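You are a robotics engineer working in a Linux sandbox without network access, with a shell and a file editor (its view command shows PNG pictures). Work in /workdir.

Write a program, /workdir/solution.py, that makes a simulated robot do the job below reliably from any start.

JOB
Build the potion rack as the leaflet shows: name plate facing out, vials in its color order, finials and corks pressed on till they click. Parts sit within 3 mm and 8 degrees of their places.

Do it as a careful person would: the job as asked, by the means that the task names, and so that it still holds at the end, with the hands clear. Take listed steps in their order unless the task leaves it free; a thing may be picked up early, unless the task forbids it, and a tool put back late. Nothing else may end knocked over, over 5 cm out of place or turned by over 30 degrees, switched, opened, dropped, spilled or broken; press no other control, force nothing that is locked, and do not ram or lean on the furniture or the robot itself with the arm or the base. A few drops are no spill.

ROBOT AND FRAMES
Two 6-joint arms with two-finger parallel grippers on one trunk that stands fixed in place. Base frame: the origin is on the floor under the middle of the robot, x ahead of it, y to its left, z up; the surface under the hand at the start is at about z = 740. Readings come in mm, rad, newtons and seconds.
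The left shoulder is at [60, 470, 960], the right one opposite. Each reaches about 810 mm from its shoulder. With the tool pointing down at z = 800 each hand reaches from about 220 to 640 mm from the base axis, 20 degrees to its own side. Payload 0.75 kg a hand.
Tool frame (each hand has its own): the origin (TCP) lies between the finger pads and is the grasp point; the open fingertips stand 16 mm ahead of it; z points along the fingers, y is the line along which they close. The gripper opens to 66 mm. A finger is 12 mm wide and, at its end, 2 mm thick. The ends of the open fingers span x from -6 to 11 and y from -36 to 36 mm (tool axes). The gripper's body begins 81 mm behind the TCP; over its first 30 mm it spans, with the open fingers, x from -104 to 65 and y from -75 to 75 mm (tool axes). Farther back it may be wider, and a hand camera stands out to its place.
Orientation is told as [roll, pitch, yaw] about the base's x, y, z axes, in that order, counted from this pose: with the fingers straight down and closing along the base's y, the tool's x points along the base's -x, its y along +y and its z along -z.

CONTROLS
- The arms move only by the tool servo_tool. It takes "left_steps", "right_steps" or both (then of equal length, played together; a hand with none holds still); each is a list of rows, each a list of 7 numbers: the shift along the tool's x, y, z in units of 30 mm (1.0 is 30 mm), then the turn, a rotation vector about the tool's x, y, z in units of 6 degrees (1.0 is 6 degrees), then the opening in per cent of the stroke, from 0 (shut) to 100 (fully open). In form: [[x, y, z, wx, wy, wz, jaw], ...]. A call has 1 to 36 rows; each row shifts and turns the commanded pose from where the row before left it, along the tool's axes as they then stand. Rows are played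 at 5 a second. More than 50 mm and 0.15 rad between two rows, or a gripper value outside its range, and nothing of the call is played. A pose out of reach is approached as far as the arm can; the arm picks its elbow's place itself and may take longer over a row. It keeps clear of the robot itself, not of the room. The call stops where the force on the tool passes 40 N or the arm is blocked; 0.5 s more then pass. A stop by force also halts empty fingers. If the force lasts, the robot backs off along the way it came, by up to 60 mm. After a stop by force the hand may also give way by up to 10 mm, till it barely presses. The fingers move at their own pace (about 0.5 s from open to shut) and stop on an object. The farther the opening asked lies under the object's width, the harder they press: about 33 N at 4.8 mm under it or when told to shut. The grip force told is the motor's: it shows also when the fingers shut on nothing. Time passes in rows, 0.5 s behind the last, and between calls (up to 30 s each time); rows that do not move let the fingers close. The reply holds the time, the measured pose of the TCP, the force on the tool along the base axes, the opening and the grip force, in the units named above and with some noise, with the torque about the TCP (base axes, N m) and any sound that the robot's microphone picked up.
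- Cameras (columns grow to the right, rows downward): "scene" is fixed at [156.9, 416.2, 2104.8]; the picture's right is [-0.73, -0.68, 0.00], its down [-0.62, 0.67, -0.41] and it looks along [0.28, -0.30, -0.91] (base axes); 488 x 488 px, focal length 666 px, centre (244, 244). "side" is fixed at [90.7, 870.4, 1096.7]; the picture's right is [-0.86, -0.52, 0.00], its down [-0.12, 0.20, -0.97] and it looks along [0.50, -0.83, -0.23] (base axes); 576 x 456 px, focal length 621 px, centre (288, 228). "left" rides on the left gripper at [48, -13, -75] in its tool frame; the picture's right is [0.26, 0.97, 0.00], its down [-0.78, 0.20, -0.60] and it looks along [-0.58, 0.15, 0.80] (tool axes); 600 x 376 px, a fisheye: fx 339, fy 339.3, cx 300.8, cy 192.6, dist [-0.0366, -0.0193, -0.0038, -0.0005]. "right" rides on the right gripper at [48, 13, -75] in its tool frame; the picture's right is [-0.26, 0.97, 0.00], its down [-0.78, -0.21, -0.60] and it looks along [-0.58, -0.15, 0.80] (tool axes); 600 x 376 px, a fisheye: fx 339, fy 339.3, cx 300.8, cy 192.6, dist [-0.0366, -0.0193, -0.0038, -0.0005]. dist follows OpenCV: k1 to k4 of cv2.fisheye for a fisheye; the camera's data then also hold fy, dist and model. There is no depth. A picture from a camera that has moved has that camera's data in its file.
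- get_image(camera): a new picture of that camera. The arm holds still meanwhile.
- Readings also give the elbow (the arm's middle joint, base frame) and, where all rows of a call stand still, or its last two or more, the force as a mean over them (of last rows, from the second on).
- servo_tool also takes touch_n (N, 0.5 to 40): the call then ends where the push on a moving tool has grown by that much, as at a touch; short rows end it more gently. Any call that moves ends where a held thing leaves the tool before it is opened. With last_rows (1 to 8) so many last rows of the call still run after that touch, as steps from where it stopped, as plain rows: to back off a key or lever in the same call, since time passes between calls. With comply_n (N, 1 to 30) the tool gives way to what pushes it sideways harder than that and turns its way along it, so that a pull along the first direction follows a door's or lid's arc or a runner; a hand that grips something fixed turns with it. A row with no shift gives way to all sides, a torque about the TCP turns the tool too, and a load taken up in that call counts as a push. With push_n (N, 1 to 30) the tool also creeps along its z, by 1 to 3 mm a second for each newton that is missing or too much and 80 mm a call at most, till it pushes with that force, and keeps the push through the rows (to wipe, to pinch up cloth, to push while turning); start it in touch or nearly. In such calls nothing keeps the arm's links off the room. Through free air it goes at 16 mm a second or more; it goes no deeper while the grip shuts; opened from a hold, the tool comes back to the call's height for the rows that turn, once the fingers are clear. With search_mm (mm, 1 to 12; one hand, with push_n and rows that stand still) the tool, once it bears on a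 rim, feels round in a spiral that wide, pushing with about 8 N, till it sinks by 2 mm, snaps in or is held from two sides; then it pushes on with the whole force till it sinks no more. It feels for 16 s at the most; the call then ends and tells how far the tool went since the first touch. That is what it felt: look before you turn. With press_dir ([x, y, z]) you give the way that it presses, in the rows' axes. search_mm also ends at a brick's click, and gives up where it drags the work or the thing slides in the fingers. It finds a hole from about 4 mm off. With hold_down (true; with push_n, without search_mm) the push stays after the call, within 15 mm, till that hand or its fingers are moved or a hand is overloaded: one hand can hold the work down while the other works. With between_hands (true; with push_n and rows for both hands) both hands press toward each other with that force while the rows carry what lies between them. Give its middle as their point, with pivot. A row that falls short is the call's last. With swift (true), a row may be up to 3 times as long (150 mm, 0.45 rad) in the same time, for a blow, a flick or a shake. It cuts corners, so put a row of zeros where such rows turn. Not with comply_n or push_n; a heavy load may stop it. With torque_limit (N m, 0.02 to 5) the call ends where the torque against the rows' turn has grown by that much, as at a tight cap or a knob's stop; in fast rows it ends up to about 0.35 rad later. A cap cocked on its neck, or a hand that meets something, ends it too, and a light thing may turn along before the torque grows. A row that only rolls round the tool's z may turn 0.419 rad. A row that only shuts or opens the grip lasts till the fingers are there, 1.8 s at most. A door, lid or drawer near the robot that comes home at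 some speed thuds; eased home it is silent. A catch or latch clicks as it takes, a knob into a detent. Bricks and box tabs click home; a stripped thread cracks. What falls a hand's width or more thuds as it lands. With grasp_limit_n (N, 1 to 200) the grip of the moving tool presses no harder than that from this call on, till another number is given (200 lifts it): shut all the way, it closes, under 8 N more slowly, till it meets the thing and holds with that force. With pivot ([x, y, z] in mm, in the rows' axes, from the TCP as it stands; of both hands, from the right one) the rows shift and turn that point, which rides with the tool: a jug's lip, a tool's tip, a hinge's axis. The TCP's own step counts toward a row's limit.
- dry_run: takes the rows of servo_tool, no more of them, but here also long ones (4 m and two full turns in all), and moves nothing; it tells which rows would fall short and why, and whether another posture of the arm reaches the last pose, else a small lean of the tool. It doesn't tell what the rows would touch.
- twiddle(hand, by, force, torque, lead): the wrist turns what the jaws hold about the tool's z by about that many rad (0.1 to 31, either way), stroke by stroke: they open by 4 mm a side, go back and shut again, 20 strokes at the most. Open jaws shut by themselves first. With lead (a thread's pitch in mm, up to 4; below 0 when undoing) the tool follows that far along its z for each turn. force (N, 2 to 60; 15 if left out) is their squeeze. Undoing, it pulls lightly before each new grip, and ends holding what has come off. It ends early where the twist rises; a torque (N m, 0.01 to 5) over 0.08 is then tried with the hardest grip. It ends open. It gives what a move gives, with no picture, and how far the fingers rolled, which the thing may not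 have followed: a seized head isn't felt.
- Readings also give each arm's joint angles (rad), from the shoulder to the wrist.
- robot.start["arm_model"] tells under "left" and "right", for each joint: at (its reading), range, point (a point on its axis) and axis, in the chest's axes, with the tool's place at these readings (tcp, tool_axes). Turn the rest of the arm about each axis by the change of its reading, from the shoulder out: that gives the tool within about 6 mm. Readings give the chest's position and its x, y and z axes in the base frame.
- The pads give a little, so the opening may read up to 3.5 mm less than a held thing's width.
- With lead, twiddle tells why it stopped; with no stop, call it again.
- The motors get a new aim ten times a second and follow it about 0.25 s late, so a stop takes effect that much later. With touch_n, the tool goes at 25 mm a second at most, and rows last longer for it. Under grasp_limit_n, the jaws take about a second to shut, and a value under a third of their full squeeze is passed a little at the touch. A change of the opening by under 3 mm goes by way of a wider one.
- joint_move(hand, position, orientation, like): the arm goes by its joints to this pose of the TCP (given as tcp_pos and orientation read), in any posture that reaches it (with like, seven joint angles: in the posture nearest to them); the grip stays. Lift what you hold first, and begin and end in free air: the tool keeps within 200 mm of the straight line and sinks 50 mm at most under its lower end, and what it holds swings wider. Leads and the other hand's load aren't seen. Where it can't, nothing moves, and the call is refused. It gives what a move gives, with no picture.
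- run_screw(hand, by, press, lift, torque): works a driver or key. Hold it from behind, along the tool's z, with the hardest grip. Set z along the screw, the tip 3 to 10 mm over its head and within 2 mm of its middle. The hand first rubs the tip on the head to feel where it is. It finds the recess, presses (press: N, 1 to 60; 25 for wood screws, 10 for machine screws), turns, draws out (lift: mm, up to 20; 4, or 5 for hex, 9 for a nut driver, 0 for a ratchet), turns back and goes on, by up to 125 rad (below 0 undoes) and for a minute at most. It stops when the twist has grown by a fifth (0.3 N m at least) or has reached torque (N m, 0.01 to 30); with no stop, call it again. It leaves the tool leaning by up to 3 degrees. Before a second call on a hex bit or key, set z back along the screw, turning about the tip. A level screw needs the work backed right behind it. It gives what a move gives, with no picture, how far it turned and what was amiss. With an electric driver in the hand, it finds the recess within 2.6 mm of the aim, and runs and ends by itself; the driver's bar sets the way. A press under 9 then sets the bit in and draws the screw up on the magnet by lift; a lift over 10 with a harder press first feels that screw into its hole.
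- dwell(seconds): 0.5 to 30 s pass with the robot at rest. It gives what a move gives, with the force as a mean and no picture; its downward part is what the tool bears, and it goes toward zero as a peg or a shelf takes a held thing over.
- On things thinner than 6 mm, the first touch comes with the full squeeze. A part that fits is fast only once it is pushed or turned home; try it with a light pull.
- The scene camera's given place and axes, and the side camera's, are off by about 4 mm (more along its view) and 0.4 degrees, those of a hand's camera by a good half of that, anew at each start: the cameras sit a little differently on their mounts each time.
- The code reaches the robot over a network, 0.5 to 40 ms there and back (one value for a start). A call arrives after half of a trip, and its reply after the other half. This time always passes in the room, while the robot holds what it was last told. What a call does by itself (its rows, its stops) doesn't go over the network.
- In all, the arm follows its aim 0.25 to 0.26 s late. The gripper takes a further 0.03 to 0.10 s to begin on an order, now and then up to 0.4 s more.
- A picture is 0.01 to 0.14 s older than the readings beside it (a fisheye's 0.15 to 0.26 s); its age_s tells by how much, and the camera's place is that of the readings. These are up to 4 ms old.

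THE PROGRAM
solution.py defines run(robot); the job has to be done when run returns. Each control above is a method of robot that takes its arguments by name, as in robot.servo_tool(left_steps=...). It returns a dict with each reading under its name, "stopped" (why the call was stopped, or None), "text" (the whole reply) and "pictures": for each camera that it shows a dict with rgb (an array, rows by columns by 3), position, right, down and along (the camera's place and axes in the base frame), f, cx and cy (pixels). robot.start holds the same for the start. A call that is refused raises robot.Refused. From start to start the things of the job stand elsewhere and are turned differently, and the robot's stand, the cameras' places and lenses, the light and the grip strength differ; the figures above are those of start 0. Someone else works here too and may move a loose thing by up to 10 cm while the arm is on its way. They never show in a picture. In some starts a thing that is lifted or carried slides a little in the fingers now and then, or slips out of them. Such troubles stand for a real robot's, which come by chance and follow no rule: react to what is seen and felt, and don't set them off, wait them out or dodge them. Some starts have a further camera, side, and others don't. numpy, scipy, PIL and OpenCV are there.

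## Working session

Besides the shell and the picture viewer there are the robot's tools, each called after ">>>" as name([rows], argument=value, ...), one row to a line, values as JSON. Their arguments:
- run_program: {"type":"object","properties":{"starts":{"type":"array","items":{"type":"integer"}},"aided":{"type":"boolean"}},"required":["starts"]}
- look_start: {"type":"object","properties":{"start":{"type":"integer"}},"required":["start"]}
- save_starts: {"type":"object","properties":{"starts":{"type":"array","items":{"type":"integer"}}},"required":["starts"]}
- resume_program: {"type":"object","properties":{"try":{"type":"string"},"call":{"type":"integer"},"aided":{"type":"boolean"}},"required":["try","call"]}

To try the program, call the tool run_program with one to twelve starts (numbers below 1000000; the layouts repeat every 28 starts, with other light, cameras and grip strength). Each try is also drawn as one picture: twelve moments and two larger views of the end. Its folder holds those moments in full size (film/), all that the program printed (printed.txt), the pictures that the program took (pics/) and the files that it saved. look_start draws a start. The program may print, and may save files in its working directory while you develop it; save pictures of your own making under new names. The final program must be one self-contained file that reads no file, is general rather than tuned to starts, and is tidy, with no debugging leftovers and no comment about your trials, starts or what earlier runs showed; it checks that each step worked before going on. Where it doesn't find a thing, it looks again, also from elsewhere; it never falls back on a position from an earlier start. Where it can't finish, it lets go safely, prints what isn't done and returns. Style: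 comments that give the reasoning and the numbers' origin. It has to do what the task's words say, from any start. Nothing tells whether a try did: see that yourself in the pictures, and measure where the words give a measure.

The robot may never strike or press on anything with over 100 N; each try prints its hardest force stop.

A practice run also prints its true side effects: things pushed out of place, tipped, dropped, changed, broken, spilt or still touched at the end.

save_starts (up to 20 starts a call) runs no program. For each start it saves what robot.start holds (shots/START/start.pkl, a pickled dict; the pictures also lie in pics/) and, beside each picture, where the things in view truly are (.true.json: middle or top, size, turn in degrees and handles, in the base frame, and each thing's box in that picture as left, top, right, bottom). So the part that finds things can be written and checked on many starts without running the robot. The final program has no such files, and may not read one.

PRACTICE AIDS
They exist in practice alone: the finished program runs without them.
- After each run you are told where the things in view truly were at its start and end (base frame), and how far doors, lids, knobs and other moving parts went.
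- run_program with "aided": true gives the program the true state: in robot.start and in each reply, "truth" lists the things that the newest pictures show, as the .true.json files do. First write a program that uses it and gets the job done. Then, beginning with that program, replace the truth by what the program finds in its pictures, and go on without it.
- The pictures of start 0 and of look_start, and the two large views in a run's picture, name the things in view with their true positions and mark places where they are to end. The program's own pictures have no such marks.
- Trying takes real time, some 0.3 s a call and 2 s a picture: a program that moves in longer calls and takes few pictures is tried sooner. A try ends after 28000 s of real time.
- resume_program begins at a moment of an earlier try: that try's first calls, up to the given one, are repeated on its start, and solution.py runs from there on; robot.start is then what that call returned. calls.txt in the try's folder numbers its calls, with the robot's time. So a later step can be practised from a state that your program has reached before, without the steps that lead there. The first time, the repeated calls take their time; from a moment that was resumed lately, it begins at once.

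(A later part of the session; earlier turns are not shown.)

```bash
cd /workdir && cat src/30_vision.py src/35_find.py
```

```text
# ---------------------------------------------------------------------------------------------
# Pictures, and fitting known shapes to their edges
# ---------------------------------------------------------------------------------------------

def interpolate(image, pixels):
    flat = pixels.reshape(len(pixels), -1, 2).astype(np.float32)
    return cv2.remap(image, flat, None, cv2.INTER_LINEAR, borderMode=cv2.BORDER_REPLICATE).reshape(
        *pixels.shape[:-1], -1)


class View:
    """A picture with its lens; T is the camera's pose (x right, y down, z along the view)."""

    def __init__(self, picture):
        self.rgb = picture['rgb'].astype(np.float32)
        u, _, vt = np.linalg.svd(np.array([picture['right'], picture['down'], picture['along']], float).T)
        self.T = pose(picture['position'], u @ vt)
        self.focal = np.array([picture['f'], picture.get('fy', picture['f'])])
        self.middle = np.array([picture['cx'], picture['cy']]) - 0.5     # to array indices
        self.size = np.array(self.rgb.shape[1::-1])
        self.angles = np.linspace(0, 1.35, 2000)                         # off the axis, past any corner
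        self.radii = np.tan(self.angles)
        if picture.get('model') == 'fisheye':
            self.radii = self.angles * np.polyval([*picture['dist'][::-1], 1], self.angles ** 2)
        self.own = []       # the hand's own fingers and load, which hide things

    @property
    def eye(self):
        return self.T[:3, 3]

    def colours(self):
        return Colours(self)

    def moved(self, M):
        other = copy.copy(self)
        other.T, other.own = M @ self.T, [t.at(M @ t.T) for t in self.own]
        return other

    def project(self, points):
        c = apply(inverse(self.T), points)
        r = norm(c[..., :2]) + 1e-9
        scale = np.interp(np.arctan2(r, c[..., 2]), self.angles, self.radii) / r
        return c[..., :2] * scale[..., None] * self.focal + self.middle

    def rays(self, pixels):
        m = (pixels - self.middle) / self.focal
        r = norm(m) + 1e-9
        a = np.interp(r, self.radii, self.angles)
        return np.concatenate([m * (np.sin(a) / r)[..., None], np.cos(a)[..., None]], -1) @ self.T[:3, :3].T

    def inside(self, pixels, border=3):
        """Within the picture, whose corners are black from 340 px off its middle."""
        return ((pixels > border) & (pixels < self.size - 1 - border)).all(-1) & (norm(pixels - self.middle) < 335)

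    def sample(self, pixels):
        return interpolate(self.rgb, pixels)

    def balance(self, things):
        """Undo the exposure and the colour cast, by the mat, or by the table if no mat is in view."""
        pixels = np.mgrid[4:self.size[0]:8, 4:self.size[1]:8].reshape(2, -1).T.astype(float)
        expected, seen = trace([*things, *self.own], self.eye, self.rays(pixels))[1], self.sample(pixels)
        warmth = np.log((seen[:, 0] + 1) / (seen[:, 2] + 1))
        for colour, plausible in ((MAT.lit, warmth < 0.25), (TABLE.lit, warmth > 0.3)):
            shown = (norm(expected - colour) < 1) & plausible & (seen[:, 1] > 80)
            if shown.sum() > 25:
                self.rgb = self.rgb * (colour / np.median(seen[shown], 0)).astype(np.float32)
                return


def probe(view, movers, scenery, pivot, reach):
    """Look across each visible edge of the movers for the change of colour that belongs there.

    Returns for each edge point: how it moves (px) with the movers' shift and turn, and how well
    the picture fits (about 1 for a full edge) at every half pixel up to `reach` to both sides.
    """
    samples = []
    for thing in movers:
        for shape in thing.looks:
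            s = shape.edges(apply(inverse(thing.T), view.eye))
            samples.append(np.c_[apply(thing.T, s[:, :3]), s[:, 3:] @ thing.T[:3, :3].T])
    samples = np.vstack(samples)
    samples = samples[view.inside(view.project(samples[:, :3]))]
    things = [*movers, *scenery, *view.own]
    sight = samples[:, :3] - view.eye
    samples = samples[trace(things, view.eye, unit(sight))[0] > norm(sight) - 2]
    points, pixels = samples[:, :3], view.project(samples[:, :3])
    # Samples that crowd into the same two pixels would count the same evidence again.
    first = np.unique(np.rint(pixels / 2) @ (1, 1000), return_index=True)[1]
    points, pixels = points[first], pixels[first]
    along = unit(view.project(points + 0.1 * samples[first, 3:]) - pixels)
    across = np.c_[-along[:, 1], along[:, 0]]
    sides = pixels + np.array([-2.2, -0.3, 0.3, 2.2])[:, None, None] * across
    _, colours, which = trace(things, view.eye, view.rays(sides.reshape(-1, 2)))
    colours, which = colours.reshape(4, -1, 3), which.reshape(4, -1)
    step = colours[2] - colours[1]
    # Keep edges that are strong, the more so if only the shading makes them, and that stand alone:
    # the lens blurs two within 2 px into one.
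    keep = norm(step) > np.where(which[1] == which[2], 48, 25)
    keep &= np.maximum(norm(colours[0] - colours[1]), norm(colours[2] - colours[3])) < 0.4 * norm(step)
    points, pixels, along, across, step = (a[keep] for a in (points, pixels, along, across, step))
    offsets = np.arange(-reach - 1, reach + 1.1, 0.5)
    if not keep.any():
        return np.zeros((0, 6)), np.zeros((0, len(offsets) - 4)), np.zeros(0), pixels
    path = pixels[:, None] + offsets[:, None] * across[:, None]
    seen = sum(view.sample(path + side * along[:, None]) for side in (-1.2, 0, 1.2)) / 3
    change = seen[:, 4:] - seen[:, :-4]
    match = np.einsum('ijk,ik->ij', change, unit(step))
    match *= np.clip((match / (norm(change) + 2) - 0.4) * 5, 0, 1) * view.inside(path[:, 2:-2], 1)
    # The blur leaves about half of a step within 2 px; shadows dim both sides alike.
    light = np.clip(seen.mean((1, 2)) / colours[1:3, keep].mean((0, 2)), 0.4, 1)
    match /= (0.5 * np.minimum(norm(step), 110) * light)[:, None]
    gradient = np.stack([((view.project(points + 0.05 * e) - pixels) * across).sum(1) / 0.05 for e in np.eye(3)], 1)
    # Edges show 0.18 px inside their darker side.
    bias = -0.18 * np.sign(step.sum(1))
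    return np.c_[gradient, np.cross(points - pivot, gradient)], match, bias, pixels


class Fit:
    """The motion of the movers that best explains the edges in the views.

    cov is how far they may be off, as shift and turn about the pivot. Afterwards M is the motion,
    share the part of the edge points that were found, and info what the edges tell of the pose.
    """

    def __init__(self, views, movers, scenery, pivot, cov):
        self.views, self.movers, self.scenery, self.pivot = views, movers, scenery, np.asarray(pivot, float)
        self.cov, self.prior = cov, np.linalg.inv(cov)
        self.step, self.info, self.share, self.count = np.zeros(6), np.zeros((6, 6)), 0.0, 0
        slopes = self.look(1)[0]
        if len(slopes) < 6:
            return
        doubt = np.percentile(norm(slopes @ np.linalg.cholesky(cov)), 80)
        reach = 2.5 * doubt
        while reach > 4:
            self.search(int(min(reach, 70)) + 2, reach / (2.5 * doubt))
            reach = min(reach, 70) / 3
        for window in (2.0, 1.2, 1.0):
            self.refine(window)

    @property
    def M(self):
        return motion(self.step, self.pivot)

    def look(self, reach):
        moved = [t.at(self.M @ t.T) for t in self.movers]
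        found = [probe(v, moved, self.scenery, self.pivot + self.step[:3], reach) for v in self.views]
        return [np.concatenate(column) for column in zip(*found)]

    def search(self, reach, scale):
        """A random search that narrows round its best poses, on ever less blurred matches."""
        slopes, match = self.look(reach)[:2]
        if len(slopes) < 6:
            return
        rng = np.random.default_rng(0)
        some = rng.permutation(len(slopes))[:350]
        slopes, match = slopes[some].astype(np.float32), np.minimum(match[some], 0.7).astype(np.float32)
        root = np.linalg.cholesky(self.cov).T * scale
        trials = np.vstack([np.zeros(6), rng.standard_normal((int(60 * reach), 6)) @ root])
        for blur in np.maximum(reach / np.array([5, 8, 13, 20]), 1):
            soft = cv2.GaussianBlur(cv2.dilate(match, np.ones((1, int(blur) | 1), np.uint8)), (0, 1), blur)
            soft[:, [0, -1]] = 0
            index = np.clip(2 * (trials.astype(np.float32) @ slopes.T + reach) + 0.5, 0, soft.shape[1] - 1)
            total = trials + self.step
            score = (soft[np.arange(len(soft)), index.astype(int)].sum(1)
                     - 0.002 * len(soft) * ((total @ self.prior) * total).sum(1))
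            best = trials[np.argsort(-score)[:30]]
            noise = rng.standard_normal((600, 30)) @ (best - best.mean(0)) / 9 + rng.standard_normal((600, 6)) @ root / 20
            trials = np.vstack([best, best[rng.integers(0, 30, 600)] + noise])
        self.step = self.step + trials[0]

    def refine(self, window):
        """Least squares on the nearest strong edge of each point, with strays weighted down."""
        slopes, match, bias, self.pixels = self.look(5)
        if len(slopes) < 6:
            self.share = self.count = 0
            return
        offsets = np.arange(-4.5, 4.6, 0.5)
        left, mid, right = match[:, :-2], match[:, 1:-1], match[:, 2:]
        peaks = np.where((mid >= left) & (mid > right) & (mid > 0.15), np.minimum(mid, 1), 0)
        i, j = np.arange(len(mid)), (peaks * np.exp(-0.5 * (offsets / (1.5 * window)) ** 2)).argmax(1)
        bend = np.minimum(left[i, j] - 2 * mid[i, j] + right[i, j], -1e-6)
        gap = offsets[j] + np.clip(0.25 * (left[i, j] - right[i, j]) / bend, -0.5, 0.5) - bias
        change = np.zeros(6)
        for _ in range(6):
            # Neighbouring points err alike, so each counts as if it were good to 1 px only.
            weight = np.minimum(2 * peaks[i, j], 1) / (1 + ((gap - slopes @ change) / window) ** 2) ** 2
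            self.info = slopes.T @ (weight[:, None] * slopes)
            change = np.linalg.solve(self.info + self.prior, slopes.T @ (weight * gap) - self.prior @ self.step)
        self.step = self.step + change
        self.found = (peaks[i, j] > 0) & (abs(gap - slopes @ change) < 1.2)
        self.count, self.share = int(self.found.sum()), float(self.found.mean())


def find_board(picture):
    """The robot's base frame in the world, from a fixed camera; None if the board isn't seen.

    Seen from straight above, the blue-grey mat with its wooden bars is a pattern that the warm
    table has nowhere else. That is matched at every turn, and then the edges are fitted.
    """
    view, cell = View(picture), 5.0

    def plan(x, y):
        return np.stack([*np.meshgrid(np.arange(*x, cell), np.arange(*y, cell), indexing='ij')], -1)

    places = plan((100, 1000), (-700, 700))
    seen = view.sample(view.project(np.dstack([places, np.full(places.shape[:2], MAT_Z)])))
    cold = np.log((seen[..., 2] + 5) / (seen[..., 0] + 5))
    cold = np.where(seen.mean(-1) > 60, cold, -0.35)         # the dark arms tell nothing
    patch, matches = plan((-250, 251), (-400, 401)), []
    for yaw in np.arange(-30, 31, 3) * DEG:
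        points = np.c_[patch.reshape(-1, 2), np.full(patch[..., 0].size, MAT_Z - 0.5)] @ rot_z(yaw)
        mat = WORK_MAT.distance(points) < 0
        for thing in (BASE, RAIL, *HOLDERS):
            low, high = apply(thing.T, thing.shapes[0].corners[[0, 2]])[:, :2]
            mat &= ~((points[:, :2] > low) & (points[:, :2] < high)).all(1)
        score = cv2.matchTemplate(cold.astype(np.float32), mat.reshape(patch.shape[:2]).astype(np.float32),
                                  cv2.TM_CCOEFF_NORMED)
        i, j = np.unravel_index(score.argmax(), score.shape)
        matches.append((score[i, j], yaw, *(places[i, j] - patch[0, 0])))
    _, yaw, x, y = max(matches)
    base = inverse(pose((x, y, 0), rot_z(yaw)))
    view = view.moved(base)
    view.balance([*FIXTURES, BASE])
    fit = Fit([view], [*FIXTURES, BASE], [RAIL], (0, 0, MAT_Z), spread((12, 12, 0), (0, 0, 2 * DEG)))
    return inverse(fit.M) @ base if fit.share > 0.3 else None


# ---------------------------------------------------------------------------------------------
# Finding loose parts by their colours
# ---------------------------------------------------------------------------------------------

class Colours:
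    """A view at half its resolution, to weigh where it shows a material that nothing known explains."""

    def __init__(self, view):
        self.tints = tint(cv2.resize(view.rgb, None, fx=0.5, fy=0.5, interpolation=cv2.INTER_AREA))
        self.rays = view.rays(np.indices(self.tints.shape[:2])[::-1].reshape(2, -1).T * 2 + 0.5).astype(np.float32)
        self.eye, self.own, self.known = view.eye, view.own, {}

    def likelihood(self, material):
        if material not in self.known:
            self.known[material] = material.likelihood(self.tints)
        return self.known[material]

    def drawn(self, thing):
        """The pixels that show a thing, how far it is there, and whether dark (a shaded side, a hole)."""
        if thing not in self.known:
            depth, colour, _ = trace([thing], self.eye, self.rays)
            pixels = np.nonzero(np.isfinite(depth))[0]
            dark = (colour[pixels].sum(1) < 260) & isinstance(thing.looks[0], Block)
            self.known[thing] = pixels, depth[pixels].astype(np.float32), dark
        return self.known[thing]

    def evidence(self, material, things):
        """Per pixel: +1 for the material to -1 against it, and the distance to the known things."""
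        materials = [CLUTTER, *(thing.material for thing in (*things, *self.own))]
        layers = np.zeros((3, len(self.rays)), np.float32) + np.float32([[5000], [0], [0]])
        for index, (pixels, depth, dark) in enumerate(map(self.drawn, (*things, *self.own)), 1):
            front = depth < layers[0, pixels]
            layers[:, pixels[front]] = depth[front], dark[front], np.full(front.sum(), index)
        depth, dark, which = layers.reshape(3, *self.tints.shape[:2])
        which = which.astype(int)
        shown = {m: np.array([n is m for n in materials], np.float32)[which] for m in materials}
        shown[DARK_WOOD] = np.maximum(shown.get(DARK_WOOD, 0), dark)
        known = sum(cv2.dilate(where, np.ones((3, 3))) * self.likelihood(m) for m, where in shown.items())
        other = sum(0.15 * self.likelihood(m) for m in (CLUTTER, *POTIONS.values()) if m is not material)
        own = self.likelihood(material)
        own, known, other = np.array([own, known, other]) / (own + known + other)
        # At a thing's border the colours mix; such pixels speak neither for it nor against it.
        value = own - known - other * (1 - cv2.dilate(own, np.ones((3, 3))))
        # The leaflet has the kit's own colours printed on it.
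        return np.dstack([np.minimum(value, 1 - 0.8 * shown.get(PAPER, 0)), cv2.erode(depth, np.ones((2, 2)))])


@functools.cache
def outlines(shape, count=60):
    """For each 6 degrees between a lathe's axis and the eye: points that evenly cover its outline,
    with the eye towards +x, and that outline's area."""
    middle, size = shape.corners.mean(0), norm(np.ptp(shape.corners, axis=0))
    scatter = (np.outer(np.arange(4000), (0.754878, 0.569840)) % 1 - 0.5) * size
    points, areas = [], []
    for R in map(rot_y, np.arange(0, 181, 6) * DEG):
        eye = middle + 2000 * R[:, 2]
        rays = unit(middle + scatter @ R[:, :2].T - eye)
        depth = shape.hit(eye, rays, UP)[0]
        hits = np.nonzero(np.isfinite(depth))[0]
        points.append(eye + rays[hits[:count]] * depth[hits[:count], None])
        areas.append(size ** 2 * len(hits) / len(rays))
    return np.array(points), np.array(areas)


def resting_height(part, centres, axes, middle, things):
    """The height of a round part's point `middle` when the part is let down onto the fixtures."""
    z, r = part.shapes[0].profile[1:-1].T
    rims = centres[..., None, :] + (z - middle[2])[:, None] * axes[..., None, :]
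    return centres[..., 2] + (ground(rims, things) + r * norm(axes[..., None, :2]) - rims[..., 2]).max(-1)


class Hunt:
    """Looks for one kind of part in some views, in front of the known things."""

    def __init__(self, part, views, things):
        self.part, self.things = part, things
        self.views = [(view, view.colours.evidence(part.material, things)) for view in views]
        self.look = part.looks[0]
        self.middle = self.look.corners.mean(0)

    @staticmethod
    def weigh(view, evidence, points):
        """The evidence at these points, and its weight: none where hidden, less from afar."""
        pixels, distance = view.project(points), norm(points - view.eye)
        value, depth = np.moveaxis(interpolate(evidence, (pixels - 0.5) / 2), -1, 0)
        return value, (view.inside(pixels) & (depth > distance - 8)) * np.minimum((250 / distance) ** 2, 1.5)

    def nearest_views(self, point, count=3):
        return [view for view, _ in sorted(self.views, key=lambda view: -self.weigh(*view, point[None])[1])[:count]]

    def support(self, centres, axes, views=None):
        """For each pose: the area (mm^2) that speaks for it less that against it, and the sum of both."""
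        points, areas = outlines(self.look)
        total = np.zeros((2, len(centres)))
        for view, evidence in views or self.views:
            sight = unit(view.eye - centres)
            index = np.arccos(np.clip((sight * axes).sum(1), -1, 1)) / (6 * DEG)
            side = unit(np.cross(axes, sight) + 1e-9)
            frames = np.stack([np.cross(side, axes), side, axes], 1)
            value, weight = self.weigh(view, evidence,
                                       centres[:, None] + (points[np.rint(index).astype(int)] - self.middle) @ frames)
            total += np.interp(index, np.arange(len(areas)), areas) * (np.array([value, abs(value)]) * weight).mean(2)
        return total

    def agreement(self, thing):
        """From +1, where all that is seen of the thing has its colour, to -1; and how many views' worth is seen."""
        gain, seen = self.support(apply(thing.T, [self.middle]), thing.axis[None])[:, 0]
        return gain / (seen + 1e-9), seen / outlines(self.look)[1].mean()

    def seeds(self, count, around=None, within=np.inf):
        """The most promising places, on the ground or (for tall parts) a little over it."""
        places = np.stack(np.meshgrid(np.arange(TABLE_EDGE, 300, 4), np.arange(-520, 521, 4), indexing='ij'), -1)
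        floor = ground(places, self.things)
        scores, layers = [], [np.dstack([places, floor + h]) for h in {12, max(12, self.middle[2])}]
        for points in layers:
            value, weight = np.moveaxis([self.weigh(*view, points) for view in self.views], 1, 0)
            scores.append(cv2.GaussianBlur((value * weight).sum(0) / (weight.sum(0) + 0.4), (0, 0), 1))
        score, points = np.max(scores, 0), np.choose(np.argmax(scores, 0)[..., None], layers)
        score[norm(places - (0 if around is None else around[:2])) > within] = -1
        peaks = (score == cv2.dilate(score, np.ones((7, 7)))) & (score > 0)
        points = points[peaks][np.argsort(-score[peaks])]
        return points[np.min([thing.distance(points) for thing in self.things], 0) > 2][:count]

    def pose_near(self, seed):
        """The best pose near a place, with its score: chains of random steps climb from several guesses.
        The first chain stays upright and the second on its head."""
        rng, length = np.random.default_rng(0), np.ptp(self.look.corners[:, 2])
        views = sorted(self.views, key=lambda view: -self.weigh(*view, seed + 15 * np.eye(3))[1].sum())[:6]

        def score(centres, axes):
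            """Lifts the poses out of the ground. One that floats counts for less: it has to lie on some part."""
            rest = resting_height(self.part, centres, axes, self.middle, self.things)
            centres[..., 2] = np.maximum(centres[..., 2], rest - 0.5)
            gain, seen = self.support(centres.reshape(-1, 3), axes.reshape(-1, 3), views).reshape(2, *rest.shape)
            # A slanting pose bends to the picture's flaws, so it has to be clearly better than a standing one.
            return gain - seen * (0.04 * np.clip(centres[..., 2] - rest - 1, 0, 6) + 0.06 * (axes[..., 2] < 1))

        axes = unit(rng.standard_normal((400, 3)) * (1, 1, 0.6))
        centres = seed + axes * rng.uniform(-0.4, 0.4, (400, 1)) * length + rng.normal(0, 2.5, (400, 3))
        centres[::2, 2] = TABLE_Z
        best = np.argsort(-score(centres, axes))[:5]
        centres, axes = np.vstack([seed, seed, centres[best]]), np.vstack([UP, -UP, axes[best]])
        for turn, size in enumerate(np.geomspace(4, 0.4, 12)):
            noise = rng.standard_normal((2, len(axes), 24, 3)) * size * np.linspace(0, 1.3, 24)[:, None]
            trials, leans = centres[:, None] + noise[0], unit(axes[:, None] + noise[1] * 2.5 / length)
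            trials[:2, :, 2], leans[:2] = TABLE_Z, np.array([[UP], [-UP]])
            scores = score(trials, leans)
            pick = np.arange(len(axes)), scores.argmax(1)
            centres, axes, scores = trials[pick], leans[pick], scores[pick]
            if turn == 4:       # the worst free chain goes on from the best one, end for end
                worst, top = 2 + scores[2:].argmin(), 2 + scores[2:].argmax()
                centres[worst], axes[worst] = centres[top], -axes[top]
        scores[1] += 0.05 * abs(scores[1]) if self.part.kind == 'cork' else -np.inf
        k = scores.argmax()
        R = turn_onto(UP, axes[k])
        thing = self.part.at(pose(centres[k] + 0.5 * (k < 2) * UP - R @ self.middle, R))
        return scores[k], self.neck_up(thing) if thing.kind in POTIONS and k > 1 else thing

    def neck_up(self, vial):
        """The potion looks the same from both ends. The clear neck is the end that is higher,
        that isn't inside something else, and that shows greener than what lies beside it."""
        other = vial.at(vial.T @ pose(2 * self.middle, rot_y(np.pi)))
        votes = []
        for thing in (vial, other):
            neck, sums = apply(thing.T, np.outer(np.linspace(72, 86, 8), UP)), np.zeros(2)
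            for view, evidence in self.views:
                side = unit(np.cross(thing.axis, view.eye - neck[0]))
                points = neck[:, None] + np.outer((-19, -16, -7, -3, 3, 7, 16, 19), side)
                warmth = tint(view.sample(view.project(points)))[..., 0]
                weight = self.weigh(view, evidence, points)[1].min() * norm(np.cross(thing.axis, unit(view.eye - neck[0])))
                beside = [np.median(warmth[:, :2]), np.median(warmth[:, 6:])]
                if abs(beside[0] - beside[1]) < 0.04:
                    sums += weight * np.array([np.clip(np.mean(beside) - np.median(warmth[:, 2:6]), -0.05, 0.08), 1])
            room = min(t.distance(neck).min() for t in self.things)
            votes.append(sums[0] / (sums[1] + 0.5) / 0.02 + 6 * thing.axis[2] + 0.4 * min(room - 5, 0))
        return (vial, other)[np.argmax(votes)]


def sharpened(thing, views, things):
    """The thing with its pose fitted to the edges in the views; one that stands stays standing."""
    stands = abs(thing.axis[2]) > 0.9999
    fit = Fit(views, [thing], things, thing.centre,
              spread((1.5, 1.5, 0), 0) if stands else spread(1.2, 1.5 / thing.radius))
    return thing.at(fit.M @ thing.T) if fit.share > 0.4 else thing


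def find_parts(wanted, views, things, around=None, within=np.inf):
    """As many of the wanted round parts as the views clearly show, besides the known things."""
    found = []
    for part, count in collections.Counter(wanted).items():
        hunt = Hunt(part, views, [*things, *found])
        guesses = sorted(map(hunt.pose_near, hunt.seeds(count + 2, around, within)), key=lambda guess: -guess[0])
        for _, thing in guesses:
            # What is taken explains its pixels, so that they can't count for a second guess.
            agreement, seen = hunt.agreement(thing)
            apart = all(t.distance(thing.centre) > 3 for t in hunt.things)
            if count and apart and agreement > 0.2 and seen > 0.5:
                found.append(sharpened(thing, hunt.nearest_views(thing.centre), hunt.things))
                hunt, count = Hunt(part, views, [*things, *found]), count - 1
    return found


def find_block(part, views, things, around=None, within=np.inf):
    """The plate or the rail, where it rests the right way up or nearly so; None if it isn't seen."""
    hunt, rng, shell = Hunt(part, views, things), np.random.default_rng(0), part.shapes[0].shell(7)
    # Points a little inside it, off the holes and the label.
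    points = part.middle + (shell - part.middle) * np.maximum(1 - 1.5 / (part.corners.max(0) - part.middle), 0)
    points = points[(part.shapes[0].distance(points) < 0) & np.all([s.distance(points) > 1 for s in part.looks[1:]], 0)]
    points, seeds = points[::len(points) // 150 + 1], hunt.seeds(4, around, within)
    if not len(seeds):
        return None
    best = np.c_[seeds[:, :2], np.zeros((len(seeds), 3))]
    for size in np.geomspace(1, 0.02, 14):
        steps = rng.standard_normal((600, 5)) * (part.radius / 2, part.radius / 2, 2, 0.3, 0.3)
        trials = np.vstack([best, best[rng.integers(0, len(best), 600)] + size * steps])
        trials[::2, 3:] = 0
        x, y, yaw, pitch, roll = trials.T
        poses = pose(np.c_[x, y, 0 * x], rot_z(yaw) @ rot_y(pitch) @ rot_x(roll))
        corners = apply(poses, shell[::3])
        poses[:, 2, 3] = (ground(corners, things) - corners[..., 2]).max(1)
        score = sum(np.prod(hunt.weigh(*view, apply(poses, points)), 0).mean(1) for view in hunt.views)
        best = trials[np.argsort(-score)[:20]]
    # Only the edges tell the face with the label from the other one.
    things_at = [part.at(poses[score.argmax()] @ turned(rot_z(a))) for a in (0, np.pi)]
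    near = hunt.nearest_views(things_at[0].centre)
    fits = [Fit(near, [thing], things, thing.centre, spread(3, 3 * DEG)) for thing in things_at]
    fit = max(fits, key=lambda fit: fit.count * fit.share)
    return part.at(fit.M @ fit.movers[0].T) if fit.share > 0.5 and fit.count > 30 else None


def find_leaflet(views):
    """The leaflet's pose: its margin is white, and the table just in front of it and beside it is not."""
    rim = np.array([(0, y, 3) for y in range(-200, 201, 20)]
                   + [(0, y, z) for y in (-206, 206) for z in range(10, 200, 15)], float)
    beyond = np.where(rim[:, 2:] > 5, rim * (1, 219 / 206, 1), rim - (8, 0, 4))
    rng, best = np.random.default_rng(0), np.zeros((1, 3))
    maps = [(view, view.colours.evidence(PAPER, [*FIXTURES, BASE, *BASKETS])) for view in views]
    for size in np.geomspace(1, 0.03, 9):
        trials = best[rng.integers(0, len(best), 500)] + size * rng.standard_normal((500, 3)) * (30, 50, 8 * DEG)
        poses = [motion(np.r_[x, y, 0, 0, 0, yaw], LEAFLET.T[:3, 3]) @ LEAFLET.T for x, y, yaw in trials]
        score = 0
        for sign, points in ((1, rim), (-1, beyond)):
            points = np.array([apply(T, points) for T in poses])
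            for view in maps:
                value, weight = Hunt.weigh(*view, points)
                score += sign * (value * (weight > 0)).sum(1)
        best = trials[np.argsort(-score)[:15]]
    return LEAFLET.at(poses[score.argmax()])
```

```bash
cd /workdir && cat src/40_arm.py
```

```text
# ---------------------------------------------------------------------------------------------
# An arm. Its joints: turn about the upright, shoulder, elbow, forearm roll, wrist bend, wrist roll.
# ---------------------------------------------------------------------------------------------

# Link lengths from robot.start['arm_model']; the upper arm is cranked by 60 mm.
UPPER_ARM, CRANK, FOREARM, HAND = np.hypot(300, 60), np.arctan2(60, 300), 300.0, 199.7
# The joint ranges less a reserve for corrections. They also keep the elbow and the wrist from
# coming straight, where a small move of the tool takes a large move of the joints.
LOWEST = np.array([-2.0, -1.2, 0.38, -2.6, 0.22, -2.9])
HIGHEST = np.array([2.0, 1.19, 2.75, 2.6, 2.05, 2.9])
FINGERS_DOWN = np.diag([-1.0, 1.0, -1.0])
FULL_OPENING = 66.0


def links(q):
    """The elbow, the wrist and the tool's pose, from the shoulder."""
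    q = np.moveaxis(q, -1, 0)
    plane = rot_z(q[0])
    elbow = (plane @ rot_y(q[1] + CRANK))[..., 2] * UPPER_ARM
    forearm = plane @ rot_y(q[1] + q[2])
    wrist = elbow + forearm[..., 2] * FOREARM
    R = forearm @ rot_z(q[3]) @ rot_y(q[4]) @ rot_z(q[5])
    return elbow, wrist, pose(wrist + R[..., 2] * HAND, R)


def joints_for(T):
    """The joints that give the tool this pose, or the stretched arm where it is out of reach."""
    wrist = T[..., :3, 3] - T[..., :3, 2] * HAND
    turn = np.arctan2(wrist[..., 1], wrist[..., 0])
    bend = np.arccos(np.clip((norm(wrist) ** 2 - UPPER_ARM ** 2 - FOREARM ** 2) / (2 * UPPER_ARM * FOREARM), -1, 1))
    lean = (np.arctan2(norm(wrist[..., :2]), wrist[..., 2])
            - np.arctan2(FOREARM * np.sin(bend), UPPER_ARM + FOREARM * np.cos(bend)))
    M = (rot_z(turn) @ rot_y(lean + bend)).swapaxes(-1, -2) @ T[..., :3, :3]
    return np.stack([turn, lean - CRANK, bend + CRANK, np.arctan2(M[..., 1, 2], M[..., 0, 2]),
                     np.arccos(np.clip(M[..., 2, 2], -1, 1)), np.arctan2(M[..., 2, 1], -M[..., 2, 0])], -1)


def reserve(q):
    """How far the joints are inside their ranges."""
    return np.minimum(q - LOWEST, HIGHEST - q).min(-1)


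def pointing(heading, tilt):
    """The tool's axes with the fingers tilted from straight down towards a heading, the camera behind them."""
    return rot_z(heading) @ rot_y(-tilt) @ FINGERS_DOWN


def lead(q, direction):
    """How far the command stands ahead of a joint that has just moved in that direction (+1, -1).

    Measured on slow ramps. Friction and sag grow with the load, so with the reach of the wrist.
    """
    far = (norm(links(q)[1][:2]) - 390) / 170
    forward = np.array([0.1, 0.5 - 0.35 * max(far, -0.3), 0.4 + 0.15 * far, 0.15, 0.15, 0.2])
    backward = np.array([0.1, 0.9 + 0.85 * max(far, -0.7), 0.4 - 0.2 * far, 0.15, 0.15, 0.2])
    return DEG * ((forward - backward) + direction * (forward + backward)) / 2


# A joint at rest breaks free this much beyond its lead, and then jumps by about as much.
STICK = DEG * np.array([0.15, 0.3, 0.3, 0.3, 0.3, 0.3])
# N mm for each rad that the command lies beyond a blocked joint; measured by pushing on the board.
STIFFNESS = 1000 * np.array([90, 310, 360, 70, 68, 25])


class Setback(Exception):
    """Something went otherwise than planned, so that the step has to be taken up anew."""


def slopes_of(function, x):
    """How the pose that a function gives changes with each of its arguments."""
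    here = function(x)
    return np.array([difference(function(x + 1e-5 * e), here) / 1e-5 for e in np.eye(len(x))]).T


class Arm:
    """Moves one arm, and learns from its camera where its tool truly is.

    The readings are off as if each joint had an offset and the shoulder stood elsewhere. `errors`
    holds these (6 and 3 numbers), the camera's error on its mount (6), what is left over in the
    present posture (6) and how far the rack has slid (6). A Kalman filter refines them with each
    picture of the board.
    """
    MOUNT, LEFT_OVER, SLIDE = slice(9, 15), slice(15, 21), slice(21, 27)
    LEFT_OVER_SPREAD = spread(0.6, 0.2 * DEG)
    JOINTS_SPREAD = np.diag(np.r_[[2.2 * DEG] * 6, 10, 10, 6, [0] * 18] ** 2)      # before the first picture

    def __init__(self, robot, side):
        self.robot, self.side, self.base, self.other = robot, side, np.eye(4), None
        self.sign = 1 if side == 'left' else -1
        self.shoulder = np.add(robot.start['chest position'], robot.start['arm_model'][side]['point'][1])
        self.note(robot.start)
        self.aim, self.jaw, self.sounds = self.q.copy(), self.opening, []
        self.load = self.leg = None     # what it holds, and where that is to go
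        camera = View(robot.start['pictures'][side]).T
        self.nominal_mount = pose((47.7, -12.6 * self.sign, -74.9), self.read[:3, :3].T @ camera[:3, :3])
        # The camera's place is reckoned from the same joints as the tool's, but with an offset of its own.
        self.offset = (camera - self.read @ self.nominal_mount)[:3, 3]
        self.errors = np.zeros(27)
        self.doubt = self.JOINTS_SPREAD.copy()
        self.doubt[self.MOUNT, self.MOUNT] = spread(2.5, 0.3 * DEG)
        self.doubt[self.LEFT_OVER, self.LEFT_OVER] = self.LEFT_OVER_SPREAD
        self.looked_from = self.q

    def note(self, reply):
        R = Rotation.from_euler('xyz', reply[self.side + '_orientation']).as_matrix() @ FINGERS_DOWN
        self.read = pose(reply[self.side + '_tcp_pos'], R)
        self.q = joints_for(shifted(self.read, -self.shoulder))
        self.opening, self.reply = reply[self.side + '_width'], reply

    @property
    def snapped(self):
        """Whether the load was heard to snap on, and not to pop off again."""
        return self.sounds[-1:] in (['snap'], ['click'])

    # Where things truly are

    def tool(self, q=None, errors=None):
        """The tool's true pose in the world at the joint readings q."""
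        q, e = self.q if q is None else q, self.errors if errors is None else errors
        return self.base @ shifted(links(q + e[:6])[2], self.shoulder + e[6:9]) @ motion(e[self.LEFT_OVER], 0 * UP)

    def joints(self, T):
        """The joint readings at which the tool truly has the pose T."""
        e = self.errors
        T = inverse(self.base) @ T @ inverse(motion(e[self.LEFT_OVER], 0 * UP))
        return joints_for(shifted(T, -self.shoulder - e[6:9])) - e[:6]

    def limbs(self, q):
        """Shoulder, elbow and wrist in the world."""
        elbow, wrist, _ = links(q + self.errors[:6])
        return apply(self.base, self.shoulder + np.stack([0 * elbow, elbow, wrist], -2))

    @property
    def held(self):
        """The load where it is in the world; `load` itself has its pose in the tool's frame."""
        return self.load.at(self.tool() @ self.load.T)

    @property
    def things(self):
        """The arm as it stands, with its load."""
        bones = [LIMB.at(pose(a, turn_onto(UP, unit(b - a)))) for a, b in itertools.pairwise(self.limbs(self.q))]
        return [hand(round(self.opening)).at(self.tool()), *bones] + ([self.held] if self.load else [])

    def mount(self, errors):
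        return motion(errors[self.MOUNT], self.nominal_mount[:3, 3]) @ self.nominal_mount

    def learn(self, camera, view, movers, scenery):
        """Fit things of known pose in the view, and correct the errors that `camera` depends on."""
        J = slopes_of(camera, self.errors)

        def fitted(doubt):
            cov = J @ doubt @ J.T
            return Fit([view], movers, scenery, view.eye, (cov + cov.T) / 2)

        fit = fitted(self.doubt)
        # A right fit finds 80 to 95 % of the board's edges. With far fewer, an earlier one may have
        # caught on the wrong edges: a search from scratch that is clearly better then starts afresh.
        if movers is FIXTURES and fit.share < 0.75 and fit.count > 130 * fit.share:
            doubt = self.doubt + 2 * self.JOINTS_SPREAD
            again = fitted(doubt)
            if again.count > 1.15 * fit.count + 15 and again.share > 0.7:
                note('  RESTART', self.side, fit.share, fit.count, again.share, again.count, again.step)    #dev
                fit, self.doubt = again, doubt
        fit.good = fit.share > 0.5 and fit.count * fit.share ** 2 > 22
        if fit.good:
            seen, before = inverse(fit.M) @ view.T, self.errors
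            for _ in range(3):
                J = slopes_of(camera, self.errors)
                gain = self.doubt @ J.T @ np.linalg.inv(J @ self.doubt @ J.T)
                self.errors = before + gain @ (difference(seen, camera(self.errors)) + J @ (self.errors - before))
            # Half of the information only: the sizes of the things are a little off as well.
            self.doubt = np.linalg.solve(np.eye(27) + self.doubt @ J.T @ fit.info @ J / 2, self.doubt)
        return fit

    def look(self, rack, scenery):
        """A picture from this hand, set right in the world by the fixtures and the rack that it shows."""
        view = View(self.robot.get_image(camera=self.side)['pictures'][self.side])
        q = joints_for(shifted(view.T @ inverse(self.nominal_mount), -self.shoulder - self.offset))
        fade = np.exp(-0.02 - norm(q - self.looked_from) / 0.4)
        keep = np.r_[np.ones(15), np.full(6, fade), np.zeros(6)]
        self.errors, self.doubt, self.looked_from = keep * self.errors, np.outer(keep, keep) * self.doubt, q
        self.doubt[self.LEFT_OVER, self.LEFT_OVER] += (1 - fade ** 2) * self.LEFT_OVER_SPREAD
        self.doubt[self.SLIDE, self.SLIDE] = rack.doubt

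        def camera(errors):
            return self.tool(q, errors) @ self.mount(errors)

        def slide(errors):
            return motion(errors[self.SLIDE], rack.base.centre)

        def set_right():
            own = [fingers(self.opening)] + ([self.load] if self.load else [])
            view.T, view.own = camera(self.errors), [t.at(self.tool(q) @ t.T) for t in own]

        set_right()
        view.balance([*FIXTURES, *rack.things, *scenery])
        board = self.learn(camera, view, FIXTURES, [*rack.things, *scenery])
        set_right()
        frame = self.learn(lambda errors: inverse(slide(errors)) @ camera(errors), view, rack.things[:5],
                           [*FIXTURES, *rack.things[5:], *scenery])      # up to the rail: long, sharp edges
        view.sure = board.good or frame.good
        view.fits = board, frame    #dev
        rack.T, rack.doubt = slide(self.errors) @ rack.T, self.doubt[self.SLIDE, self.SLIDE].copy()
        set_right()
        return view

    def learn_mount(self, view):
        """The fingers in the picture tell how the camera sits on the hand."""
        view = view.moved(self.mount(self.errors) @ inverse(view.T))
        view.own = []
        return self.learn(self.mount, view, [fingers(self.opening)], [])

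    # Moving

    def play(self, aims, jaw=None):
        """Send the commanded joints as rows."""
        self.jaw = self.jaw if jaw is None else jaw
        rows, ends = [], []
        for aim in aims:
            last = ends[-1] if ends else self.aim
            step = difference(links(aim)[2], links(last)[2])
            pieces = int(max(norm(step[:3]) / 42, norm(step[3:]) / 0.13)) + 1      # under the row limits
            for a, b in itertools.pairwise(np.linspace(last, aim, pieces + 1)):
                step = inverse(links(a)[2]) @ links(b)[2]
                rows.append([*(step[:3, 3] / 30).tolist(), *(rot_vector(step[:3, :3]) / (6 * DEG)).tolist(),
                             float(np.clip(100 * self.jaw / FULL_OPENING, 0, 100))])
                ends.append(b)
        for first in range(0, len(rows), 36):
            try:
                self.note(self.robot.servo_tool(**{self.side + '_steps': rows[first:first + 36]}))
            except self.robot.Refused as refusal:
                raise Setback(f'a move of the {self.side} arm was refused: {refusal}') from None
            self.other.note(self.reply)         # a resting arm creeps, by a few mm in all
            self.sounds += re.findall(r'\b(?:snap|click|pop)\b', self.reply['text'])
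            self.aim = ends[first:first + 36][-1]
            if self.reply['stopped']:
                self.aim = self.q.copy()        # a stop puts the command on the reading
                raise Setback(f"the {self.side} arm stopped: {self.reply['stopped']}")

    def follow(self, path, jaw=None, speed=36.0):
        """Go through a path of joint readings, at up to `speed` mm a row, easing in and out."""
        path, start = np.array([self.q, *path]), self.q
        steps = np.array([difference(links(b)[2], links(a)[2]) for a, b in itertools.pairwise(path)])
        turns = np.maximum(norm(steps[:, 3:]), 0.7 * abs(np.diff(path, axis=0)).max(1))
        length = np.r_[0, np.cumsum(np.maximum(norm(steps[:, :3]), 300 * turns) / speed + 1e-9)]
        count = int(length[-1] + 2.5)
        pace = np.minimum(np.minimum(np.arange(count) + 0.7, np.arange(count)[::-1] + 0.4), 2)
        at = np.cumsum(pace) / pace.sum() * length[-1]
        targets = np.array([np.interp(at, length, column) for column in path.T]).T
        # A joint that is to move gets its lead at once, so that all start together.
        ahead, aims = self.aim - self.q, []
        coming = np.r_[targets[1:], targets[-1:]] - np.r_[[self.q], targets[:-1]]
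        for q, change in zip(targets, coming):
            ahead = np.where(abs(change) > 0.05 * DEG, lead(q, np.sign(change)), ahead)
            aims.append(q + ahead)
        self.play(aims + aims[-1:], jaw)
        self.find_aim(self.q - start)

    def find_aim(self, moved):
        """The command can't be read, but in free air it lies within the friction of the reading."""
        ahead = np.clip(self.aim - self.q, lead(self.q, -1) - STICK, lead(self.q, 1) + STICK)
        self.aim = self.q + np.where(abs(moved) > DEG, (ahead + lead(self.q, np.sign(moved))) / 2, ahead)

    def line(self, T, start=None):
        """The joints along the straight way to the pose T."""
        start = self.tool() if start is None else start
        step = difference(T, start)
        count = int(max(norm(step[:3]) / 8, norm(step[3:]) / 0.05)) + 1
        return [self.joints(motion(step * k / count, start[:3, 3]) @ start) for k in range(1, count + 1)]

    def slopes(self, point):
        """How a point of the tool shifts and turns with each joint."""
        return slopes_of(lambda q: self.tool(q) @ pose(point), self.q)

    def settle(self, T, point, within, slant=UP, tries=6):
        """Trim the pose till a point of the tool is `within` (3 mm, 3 degrees) of its place, or of
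        the slanting line through it.

        Each joint that moves adds a jump of its own, so the fewest and finest joints are used.
        """
        weigh = np.diag(1 / np.multiply(within, (1, 1, 1, DEG, DEG, DEG)))
        weigh[:2, 2] = -slant[:2] / slant[2] / within[:2]
        for _ in range(tries):
            miss = weigh @ difference(T @ pose(point), self.tool() @ pose(point))
            if abs(miss).max() < 1:
                break
            J = weigh @ self.slopes(point)
            best, change = miss @ miss, None
            for used in itertools.islice(itertools.product((0, 1), repeat=6), 1, None):
                step = np.linalg.lstsq(J * used, miss, rcond=1e-6)[0]
                step = np.sign(step) * np.maximum(abs(step), 0.8 * STICK) * used
                cost = norm(miss - J @ step) ** 2 + norm(norm(J.T) * used * STICK / 2.5) ** 2
                if cost < best:
                    best, change = cost, step
            if change is None:
                break
            # Small steps need the full breakaway lead for a moment.
            aim = np.where(change != 0, self.q + change + lead(self.q, np.sign(change)), self.aim)
            aim = np.where(change * (aim - self.aim) > 0, aim, self.aim + change / 2)
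            start = self.q
            self.play([aim, aim])
            self.find_aim(self.q - start)
        return abs(weigh @ difference(T @ pose(point), self.tool() @ pose(point))).max()

    def feel(self, point, stations):
        """Move a point of the tool through stations (mm aside, mm down, rows), aside by the first
        joint alone and down by the shoulder alone. The other joints stay stuck, and the shoulder
        only ever goes down: so friction, worth 10 N either way, never adds to the push."""
        J, aims, last = self.slopes(point), [], np.zeros(2)
        for *station, rows in stations:
            turns = np.array(station) / (norm(J[:3, 0]), -J[2, 1])
            ahead = lead(self.q, np.r_[np.sign(turns[0] - last[0]), np.ones(5)])[:2]
            aims += [np.r_[self.q[:2] + ahead + turn, self.aim[2:]] for turn in np.linspace(last, turns, rows + 1)[1:]]
            last = turns
        self.play(aims)

    def press(self, T, point, force):
        """Press a point of the tool straight down, at the pose T. Each joint gets the command that
        its share of the load calls for; a command that is merely lower would push outwards as well."""
        q, give = self.joints(T), -force * self.slopes(point)[2] / STIFFNESS
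        aim = q + give + lead(q, np.clip(give / (0.3 * DEG), -1, 1))
        self.play([(self.aim + aim) / 2, aim, aim])

    def relax(self):
        """Take the push off, so that the hand doesn't jump when it lets go."""
        self.play([self.q + lead(self.q, 0)] * 2)

    def grip(self, jaw):
        self.play([self.aim], jaw)
```

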